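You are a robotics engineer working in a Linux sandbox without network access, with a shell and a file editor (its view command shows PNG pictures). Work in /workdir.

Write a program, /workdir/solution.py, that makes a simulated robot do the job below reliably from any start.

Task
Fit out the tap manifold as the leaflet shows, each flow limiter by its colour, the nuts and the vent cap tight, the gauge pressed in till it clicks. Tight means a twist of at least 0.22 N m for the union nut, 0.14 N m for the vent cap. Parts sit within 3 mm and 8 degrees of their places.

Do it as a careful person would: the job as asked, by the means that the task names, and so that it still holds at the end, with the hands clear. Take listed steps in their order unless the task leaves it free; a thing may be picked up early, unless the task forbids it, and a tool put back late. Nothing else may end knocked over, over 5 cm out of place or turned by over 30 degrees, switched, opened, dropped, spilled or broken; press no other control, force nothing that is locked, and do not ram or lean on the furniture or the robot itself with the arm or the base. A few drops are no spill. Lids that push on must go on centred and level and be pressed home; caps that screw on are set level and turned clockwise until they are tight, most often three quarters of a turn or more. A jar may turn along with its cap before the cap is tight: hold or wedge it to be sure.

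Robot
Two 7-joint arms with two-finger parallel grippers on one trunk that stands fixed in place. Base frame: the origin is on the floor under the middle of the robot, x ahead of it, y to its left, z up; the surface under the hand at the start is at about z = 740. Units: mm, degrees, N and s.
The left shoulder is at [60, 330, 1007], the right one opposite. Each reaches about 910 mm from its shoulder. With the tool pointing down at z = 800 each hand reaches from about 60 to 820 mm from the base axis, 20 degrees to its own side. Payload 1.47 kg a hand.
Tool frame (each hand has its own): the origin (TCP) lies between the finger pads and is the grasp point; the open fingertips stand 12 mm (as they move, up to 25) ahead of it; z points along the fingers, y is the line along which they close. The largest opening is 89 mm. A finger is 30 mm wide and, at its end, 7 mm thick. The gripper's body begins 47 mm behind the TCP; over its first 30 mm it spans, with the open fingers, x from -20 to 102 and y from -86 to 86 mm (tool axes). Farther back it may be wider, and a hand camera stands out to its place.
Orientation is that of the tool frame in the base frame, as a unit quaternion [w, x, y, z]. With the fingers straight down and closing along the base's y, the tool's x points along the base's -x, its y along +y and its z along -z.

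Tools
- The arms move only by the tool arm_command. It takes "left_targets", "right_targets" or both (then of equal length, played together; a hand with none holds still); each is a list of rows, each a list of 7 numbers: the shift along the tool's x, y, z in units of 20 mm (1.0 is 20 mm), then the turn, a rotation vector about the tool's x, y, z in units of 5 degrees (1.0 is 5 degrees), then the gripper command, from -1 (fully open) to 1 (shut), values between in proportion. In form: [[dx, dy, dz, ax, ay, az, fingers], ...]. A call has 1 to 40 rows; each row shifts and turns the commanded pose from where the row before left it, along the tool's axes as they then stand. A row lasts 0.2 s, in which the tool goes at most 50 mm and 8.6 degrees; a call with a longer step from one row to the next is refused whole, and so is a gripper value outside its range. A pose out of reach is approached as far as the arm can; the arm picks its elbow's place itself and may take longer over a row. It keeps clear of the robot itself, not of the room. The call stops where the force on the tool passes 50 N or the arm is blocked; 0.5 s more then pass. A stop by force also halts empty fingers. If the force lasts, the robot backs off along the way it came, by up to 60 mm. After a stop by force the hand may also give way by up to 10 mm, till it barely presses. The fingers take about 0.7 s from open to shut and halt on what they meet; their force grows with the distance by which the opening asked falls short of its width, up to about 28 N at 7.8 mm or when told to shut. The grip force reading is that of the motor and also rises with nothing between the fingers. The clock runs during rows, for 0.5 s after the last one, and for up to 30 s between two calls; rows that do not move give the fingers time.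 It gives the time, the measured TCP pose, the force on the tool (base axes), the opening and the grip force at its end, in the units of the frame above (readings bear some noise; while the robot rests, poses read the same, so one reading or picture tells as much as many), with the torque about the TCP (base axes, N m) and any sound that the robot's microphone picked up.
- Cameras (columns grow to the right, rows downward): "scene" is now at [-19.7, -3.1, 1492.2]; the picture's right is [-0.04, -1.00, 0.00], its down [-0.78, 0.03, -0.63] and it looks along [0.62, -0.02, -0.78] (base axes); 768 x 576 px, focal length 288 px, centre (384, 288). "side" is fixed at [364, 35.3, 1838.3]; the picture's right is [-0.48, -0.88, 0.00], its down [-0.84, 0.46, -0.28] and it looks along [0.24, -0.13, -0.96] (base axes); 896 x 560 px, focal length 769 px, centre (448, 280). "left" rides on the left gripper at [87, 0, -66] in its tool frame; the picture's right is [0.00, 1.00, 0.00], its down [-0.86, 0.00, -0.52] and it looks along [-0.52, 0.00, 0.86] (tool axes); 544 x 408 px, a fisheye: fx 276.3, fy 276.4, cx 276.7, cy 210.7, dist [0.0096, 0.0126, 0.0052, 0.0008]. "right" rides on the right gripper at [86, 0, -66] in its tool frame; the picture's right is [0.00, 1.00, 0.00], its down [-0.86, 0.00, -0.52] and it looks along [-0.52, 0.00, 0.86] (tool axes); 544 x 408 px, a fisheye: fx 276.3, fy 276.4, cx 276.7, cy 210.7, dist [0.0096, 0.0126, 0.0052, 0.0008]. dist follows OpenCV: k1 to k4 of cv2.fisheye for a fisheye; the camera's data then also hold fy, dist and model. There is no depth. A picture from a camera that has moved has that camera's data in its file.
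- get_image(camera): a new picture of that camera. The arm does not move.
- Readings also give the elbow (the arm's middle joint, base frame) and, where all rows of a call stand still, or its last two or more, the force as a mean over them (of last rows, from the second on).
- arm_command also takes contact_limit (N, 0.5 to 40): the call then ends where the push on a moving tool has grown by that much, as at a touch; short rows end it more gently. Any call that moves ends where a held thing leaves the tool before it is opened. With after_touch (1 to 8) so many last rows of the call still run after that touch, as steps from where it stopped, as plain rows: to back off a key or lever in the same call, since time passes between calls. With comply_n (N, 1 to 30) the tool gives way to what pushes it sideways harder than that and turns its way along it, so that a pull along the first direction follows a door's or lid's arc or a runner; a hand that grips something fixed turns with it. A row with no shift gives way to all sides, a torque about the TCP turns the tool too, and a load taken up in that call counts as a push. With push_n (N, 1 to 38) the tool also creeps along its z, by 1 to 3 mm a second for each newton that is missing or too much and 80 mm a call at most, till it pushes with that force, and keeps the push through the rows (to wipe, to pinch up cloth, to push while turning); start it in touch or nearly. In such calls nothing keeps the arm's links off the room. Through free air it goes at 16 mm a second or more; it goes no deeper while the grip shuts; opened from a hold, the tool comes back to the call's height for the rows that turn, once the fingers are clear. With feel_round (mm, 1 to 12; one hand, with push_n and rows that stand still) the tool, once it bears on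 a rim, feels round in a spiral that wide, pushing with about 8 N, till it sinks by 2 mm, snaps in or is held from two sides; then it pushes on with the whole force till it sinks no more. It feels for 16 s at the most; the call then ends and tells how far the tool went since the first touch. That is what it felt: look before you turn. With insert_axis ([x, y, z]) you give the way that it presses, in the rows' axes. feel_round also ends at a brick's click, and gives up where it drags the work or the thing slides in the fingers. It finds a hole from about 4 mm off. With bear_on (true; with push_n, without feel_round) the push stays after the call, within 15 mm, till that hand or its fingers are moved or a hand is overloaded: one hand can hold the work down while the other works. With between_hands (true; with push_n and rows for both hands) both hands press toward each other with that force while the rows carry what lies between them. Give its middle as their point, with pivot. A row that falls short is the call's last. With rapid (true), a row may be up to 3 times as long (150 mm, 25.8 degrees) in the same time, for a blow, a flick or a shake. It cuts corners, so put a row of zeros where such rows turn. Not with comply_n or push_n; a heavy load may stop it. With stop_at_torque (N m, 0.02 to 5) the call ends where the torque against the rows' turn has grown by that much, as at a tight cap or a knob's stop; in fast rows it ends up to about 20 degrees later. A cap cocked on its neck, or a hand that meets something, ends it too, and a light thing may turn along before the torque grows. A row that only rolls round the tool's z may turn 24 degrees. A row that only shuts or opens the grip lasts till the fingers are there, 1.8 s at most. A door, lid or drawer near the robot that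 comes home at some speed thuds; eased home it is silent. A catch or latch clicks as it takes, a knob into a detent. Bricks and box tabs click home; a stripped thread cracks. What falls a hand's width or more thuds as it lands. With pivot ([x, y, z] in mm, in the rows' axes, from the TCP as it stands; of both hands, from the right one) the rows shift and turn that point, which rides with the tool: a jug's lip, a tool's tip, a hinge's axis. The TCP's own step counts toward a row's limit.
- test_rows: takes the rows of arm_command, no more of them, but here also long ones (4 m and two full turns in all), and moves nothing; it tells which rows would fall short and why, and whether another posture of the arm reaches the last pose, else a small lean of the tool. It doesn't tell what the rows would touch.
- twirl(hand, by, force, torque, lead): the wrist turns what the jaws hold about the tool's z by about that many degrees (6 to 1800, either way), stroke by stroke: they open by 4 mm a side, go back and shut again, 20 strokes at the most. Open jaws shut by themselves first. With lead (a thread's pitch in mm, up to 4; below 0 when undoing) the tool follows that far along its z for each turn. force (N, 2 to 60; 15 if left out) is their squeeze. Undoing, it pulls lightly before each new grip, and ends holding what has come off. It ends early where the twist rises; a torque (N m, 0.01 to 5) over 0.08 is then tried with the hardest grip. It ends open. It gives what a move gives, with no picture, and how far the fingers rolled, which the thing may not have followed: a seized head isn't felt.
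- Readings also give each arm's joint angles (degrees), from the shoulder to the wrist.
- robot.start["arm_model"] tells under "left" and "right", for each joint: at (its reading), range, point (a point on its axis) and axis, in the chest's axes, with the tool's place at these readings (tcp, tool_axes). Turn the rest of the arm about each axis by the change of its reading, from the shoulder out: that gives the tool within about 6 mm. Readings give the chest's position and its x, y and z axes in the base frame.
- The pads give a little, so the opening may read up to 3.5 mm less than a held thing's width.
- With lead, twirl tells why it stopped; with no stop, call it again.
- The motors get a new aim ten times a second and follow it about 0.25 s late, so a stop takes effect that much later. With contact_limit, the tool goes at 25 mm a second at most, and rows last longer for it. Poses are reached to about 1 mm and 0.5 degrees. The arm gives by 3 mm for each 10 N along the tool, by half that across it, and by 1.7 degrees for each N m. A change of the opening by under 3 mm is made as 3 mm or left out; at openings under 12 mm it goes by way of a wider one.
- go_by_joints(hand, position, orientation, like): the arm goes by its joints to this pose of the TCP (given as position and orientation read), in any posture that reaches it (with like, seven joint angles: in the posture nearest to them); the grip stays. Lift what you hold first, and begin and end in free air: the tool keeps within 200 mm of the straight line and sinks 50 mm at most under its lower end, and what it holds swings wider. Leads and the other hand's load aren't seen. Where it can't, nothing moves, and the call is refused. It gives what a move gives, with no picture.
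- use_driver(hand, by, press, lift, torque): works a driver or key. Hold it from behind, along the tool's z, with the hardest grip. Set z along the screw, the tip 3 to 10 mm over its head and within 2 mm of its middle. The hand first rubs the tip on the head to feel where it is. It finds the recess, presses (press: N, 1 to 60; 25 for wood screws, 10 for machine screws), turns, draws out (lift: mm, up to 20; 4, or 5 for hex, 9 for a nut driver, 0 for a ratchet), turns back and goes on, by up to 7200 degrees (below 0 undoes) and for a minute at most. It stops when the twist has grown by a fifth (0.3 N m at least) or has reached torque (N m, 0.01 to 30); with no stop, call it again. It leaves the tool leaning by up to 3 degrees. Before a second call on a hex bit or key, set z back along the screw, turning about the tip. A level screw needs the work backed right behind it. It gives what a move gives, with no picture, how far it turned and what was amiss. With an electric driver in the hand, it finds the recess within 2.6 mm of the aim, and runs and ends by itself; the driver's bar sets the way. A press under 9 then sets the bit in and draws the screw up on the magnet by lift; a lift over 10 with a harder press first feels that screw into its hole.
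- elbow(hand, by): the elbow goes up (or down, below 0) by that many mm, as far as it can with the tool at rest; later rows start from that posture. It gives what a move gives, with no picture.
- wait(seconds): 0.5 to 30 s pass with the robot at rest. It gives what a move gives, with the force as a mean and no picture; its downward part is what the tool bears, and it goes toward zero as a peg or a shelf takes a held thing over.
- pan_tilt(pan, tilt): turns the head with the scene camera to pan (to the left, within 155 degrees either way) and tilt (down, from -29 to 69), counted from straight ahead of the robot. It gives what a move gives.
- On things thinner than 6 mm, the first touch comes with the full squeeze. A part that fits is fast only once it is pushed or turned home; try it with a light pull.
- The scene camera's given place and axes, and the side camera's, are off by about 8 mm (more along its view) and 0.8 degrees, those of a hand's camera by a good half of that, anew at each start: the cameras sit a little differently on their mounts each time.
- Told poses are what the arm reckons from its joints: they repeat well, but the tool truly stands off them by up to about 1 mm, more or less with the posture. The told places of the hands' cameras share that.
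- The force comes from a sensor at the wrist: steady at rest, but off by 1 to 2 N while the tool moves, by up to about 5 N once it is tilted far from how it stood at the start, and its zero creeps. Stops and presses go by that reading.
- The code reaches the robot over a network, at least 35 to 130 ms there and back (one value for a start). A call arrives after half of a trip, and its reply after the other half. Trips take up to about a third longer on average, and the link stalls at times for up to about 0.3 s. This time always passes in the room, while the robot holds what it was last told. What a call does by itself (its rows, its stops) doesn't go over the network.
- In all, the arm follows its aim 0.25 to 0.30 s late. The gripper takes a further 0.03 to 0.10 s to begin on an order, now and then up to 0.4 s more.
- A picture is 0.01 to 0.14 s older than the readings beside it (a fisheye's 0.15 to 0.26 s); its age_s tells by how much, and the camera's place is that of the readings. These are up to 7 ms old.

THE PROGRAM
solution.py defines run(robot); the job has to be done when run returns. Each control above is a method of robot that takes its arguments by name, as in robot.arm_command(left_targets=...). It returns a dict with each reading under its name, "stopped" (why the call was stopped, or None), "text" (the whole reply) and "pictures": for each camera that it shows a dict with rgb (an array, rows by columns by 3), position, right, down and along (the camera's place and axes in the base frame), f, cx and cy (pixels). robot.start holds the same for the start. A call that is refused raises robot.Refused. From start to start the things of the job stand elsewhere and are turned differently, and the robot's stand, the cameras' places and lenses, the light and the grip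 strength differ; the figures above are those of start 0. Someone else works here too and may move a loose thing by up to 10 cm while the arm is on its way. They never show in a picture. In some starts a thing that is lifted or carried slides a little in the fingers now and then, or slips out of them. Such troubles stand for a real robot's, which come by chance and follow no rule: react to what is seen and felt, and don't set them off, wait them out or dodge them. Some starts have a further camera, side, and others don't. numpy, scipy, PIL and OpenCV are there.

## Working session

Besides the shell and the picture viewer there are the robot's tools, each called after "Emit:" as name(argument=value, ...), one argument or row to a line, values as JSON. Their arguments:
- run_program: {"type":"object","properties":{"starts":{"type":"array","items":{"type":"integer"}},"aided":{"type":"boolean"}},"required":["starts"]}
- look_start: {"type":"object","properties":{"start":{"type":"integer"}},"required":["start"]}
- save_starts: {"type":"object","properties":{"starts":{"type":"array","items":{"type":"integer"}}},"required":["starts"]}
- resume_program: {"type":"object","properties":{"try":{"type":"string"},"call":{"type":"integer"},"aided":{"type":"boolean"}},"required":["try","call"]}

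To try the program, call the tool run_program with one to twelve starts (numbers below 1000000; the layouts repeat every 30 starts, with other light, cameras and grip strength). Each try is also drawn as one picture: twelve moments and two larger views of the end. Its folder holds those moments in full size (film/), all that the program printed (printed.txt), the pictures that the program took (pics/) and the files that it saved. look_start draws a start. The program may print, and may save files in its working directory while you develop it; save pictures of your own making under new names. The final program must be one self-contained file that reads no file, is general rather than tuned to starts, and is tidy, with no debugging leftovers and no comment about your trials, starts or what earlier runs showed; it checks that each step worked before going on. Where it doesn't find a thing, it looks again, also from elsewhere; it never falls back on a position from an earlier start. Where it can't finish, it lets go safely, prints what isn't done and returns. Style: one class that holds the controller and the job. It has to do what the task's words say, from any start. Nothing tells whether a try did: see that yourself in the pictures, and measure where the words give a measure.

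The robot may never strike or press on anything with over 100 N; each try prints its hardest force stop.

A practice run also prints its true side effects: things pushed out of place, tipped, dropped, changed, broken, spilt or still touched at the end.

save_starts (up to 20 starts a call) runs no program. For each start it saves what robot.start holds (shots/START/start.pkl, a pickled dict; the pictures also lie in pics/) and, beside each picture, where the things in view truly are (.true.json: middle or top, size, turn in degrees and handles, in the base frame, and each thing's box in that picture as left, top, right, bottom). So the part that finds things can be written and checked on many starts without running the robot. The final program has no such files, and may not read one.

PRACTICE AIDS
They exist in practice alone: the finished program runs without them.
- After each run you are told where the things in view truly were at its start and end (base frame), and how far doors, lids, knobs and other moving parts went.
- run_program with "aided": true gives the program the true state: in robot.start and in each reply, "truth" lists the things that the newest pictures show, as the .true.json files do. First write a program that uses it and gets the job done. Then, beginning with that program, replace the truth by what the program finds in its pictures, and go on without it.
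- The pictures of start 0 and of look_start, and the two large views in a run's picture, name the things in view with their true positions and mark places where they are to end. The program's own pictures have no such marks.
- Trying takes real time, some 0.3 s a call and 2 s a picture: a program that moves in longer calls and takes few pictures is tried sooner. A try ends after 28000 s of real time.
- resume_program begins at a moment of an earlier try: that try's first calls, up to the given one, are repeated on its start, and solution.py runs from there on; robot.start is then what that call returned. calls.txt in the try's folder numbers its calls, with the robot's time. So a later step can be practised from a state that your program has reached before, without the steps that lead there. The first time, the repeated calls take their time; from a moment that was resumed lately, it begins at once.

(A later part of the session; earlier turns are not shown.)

View /workdir/tmp/e61.png

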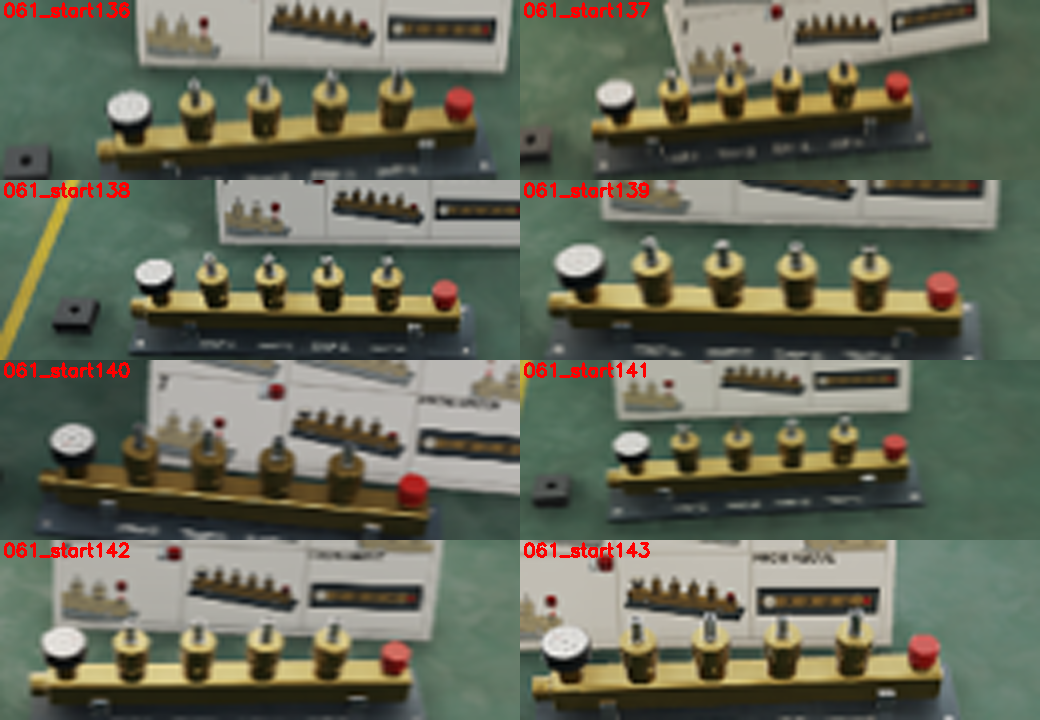

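View /workdir/tmp/h61.png

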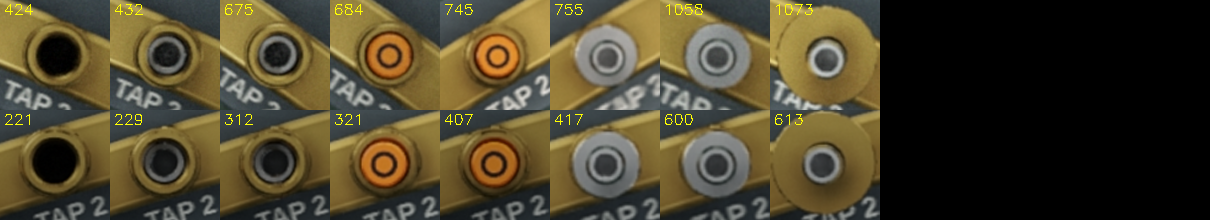

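```bash
cd /workdir && cmp solution.py tmp/final_E.py && echo unchanged; wc -l solution.py; grep -nE "^(import|from|class|def) " solution.py; echo ---; grep -nEi "open\(|pickle|imwrite|imread|truth|np\.(save|load)|debug|trial|start [0-9]|TODO" solution.py; echo ---; grep -n "print(" solution.py; echo ---; grep -nEi "click|twist|TIGHT" solution.py | head -40; echo ---; ls runs/061_start136 | head; tail -n 5 runs/061_start136/calls.txt; grep -ci click runs/06[01]_start*/calls.txt
```

```text
unchanged
1640 solution.py
2:import itertools
3:from types import SimpleNamespace
5:import cv2
6:import numpy as np
7:from scipy import ndimage
8:from scipy.optimize import least_squares
9:from scipy.spatial.transform import Rotation
79:class Setback(Exception):
83:class Job:
1639:def run(robot):
---
---
1171:            print('Setback:', setback)
1628:        print('Not done: ' + ', '.join(undone) if undone else 'The manifold is fitted out.')
---
55:TIGHT = {'nut': 0.22, 'cap': 0.14}
61:TWIST_MARGIN = 0.13
602:        """Joint angles for this pose with the elbow up and little twist in the arm; None where out of reach."""
607:        twists = 5.0 * np.eye(7)[[2, 4]]
617:            jacobian = np.vstack([np.cross(directions, tcp - points).T, 200 * np.transpose(directions), twists])
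619:                                                jacobian.T @ np.append(miss, -twists @ np.radians(joints))))
712:    def twisted(self, hand, limit):
733:            if self.twisted(hand, 15):
740:            if other != hand or (self.held is None and self.twisted(hand, 30)):
854:        """What a pose costs for its twist of the arm and its lack of room; infinite where it cannot be used.
1428:    def twist(self, hand, centre):
1433:    def tighten(self, hand, centre, zero, need):
1434:        """Turns on in small steps till the twist, counted from the zero, is safely over the need; tells if it is."""
1437:            if self.twist(hand, centre) - zero > need + TWIST_MARGIN:
1451:    def screw_tight(self, kind, socket):
1452:        """Turns the nut or cap down its thread, stroke by stroke, till it is tight."""
1462:        placed, tight = self.placed, False
1463:        while not tight and placed.turned < 360 * (THREAD_TURNS + 1 + placed.tries):
1468:            zero = self.twist(hand, foot)
1473:                              stop_at_torque=TIGHT[kind]):
1474:                tight = self.tighten(hand, foot, zero, TIGHT[kind])
1475:            twist = self.twist(hand, foot)
1478:            tight = tight and twist - self.twist(hand, foot) > TIGHT[kind] + TWIST_MARGIN / 2
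1480:        if not tight or placed.turned < 360 * (THREAD_TURNS - 1):
1481:            raise Setback(f'the {kind} did not run down its thread and get tight')
1484:        """Presses the held gauge straight down till it clicks; if no click is heard, tries it with a light pull."""
1488:            push, heard = self.force(hand) - before, 'snap' in self.sounds or 'click' in self.sounds
1494:            raise Setback('the gauge did not click')
1495:        self.placed.clicked = True
1503:        foot = self.own_sockets[plan.hand][socket] + (FITS[kind].rest + 4 * (kind in TIGHT)) * UP
1509:                score, _ = self.match_circles(view, top, spec.marks, 2.25, hue if kind in TIGHT else None)
1517:        self.placed = SimpleNamespace(kind=kind, socket=socket, plan=plan, tries=0, turned=0, clicked=False)
1528:        if kind in TIGHT:
1555:        if kind in TIGHT:
1556:            self.screw_tight(kind, socket)
1557:        elif kind == 'gauge' and not self.placed.clicked:
---
calls.txt
film
film.png
pics
printed.txt
solution.py
1282 1900.9 s arm_command
1283 1901.7 s arm_command
1284 1902.7 s arm_command
1285 1904.1 s arm_command
1286 1906.8 s arm_command
runs/060_start128/calls.txt:0
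runs/060_start129/calls.txt:0
runs/060_start130/calls.txt:0
runs/060_start132/calls.txt:0
runs/060_start133/calls.txt:0
runs/060_start134/calls.txt:0
runs/060_start165/calls.txt:0
runs/060_start180/calls.txt:0
runs/061_start136/calls.txt:0
runs/061_start137/calls.txt:0
runs/061_start138/calls.txt:0
runs/061_start139/calls.txt:0
runs/061_start140/calls.txt:0
runs/061_start141/calls.txt:0
runs/061_start142/calls.txt:0
runs/061_start143/calls.txt:0
```

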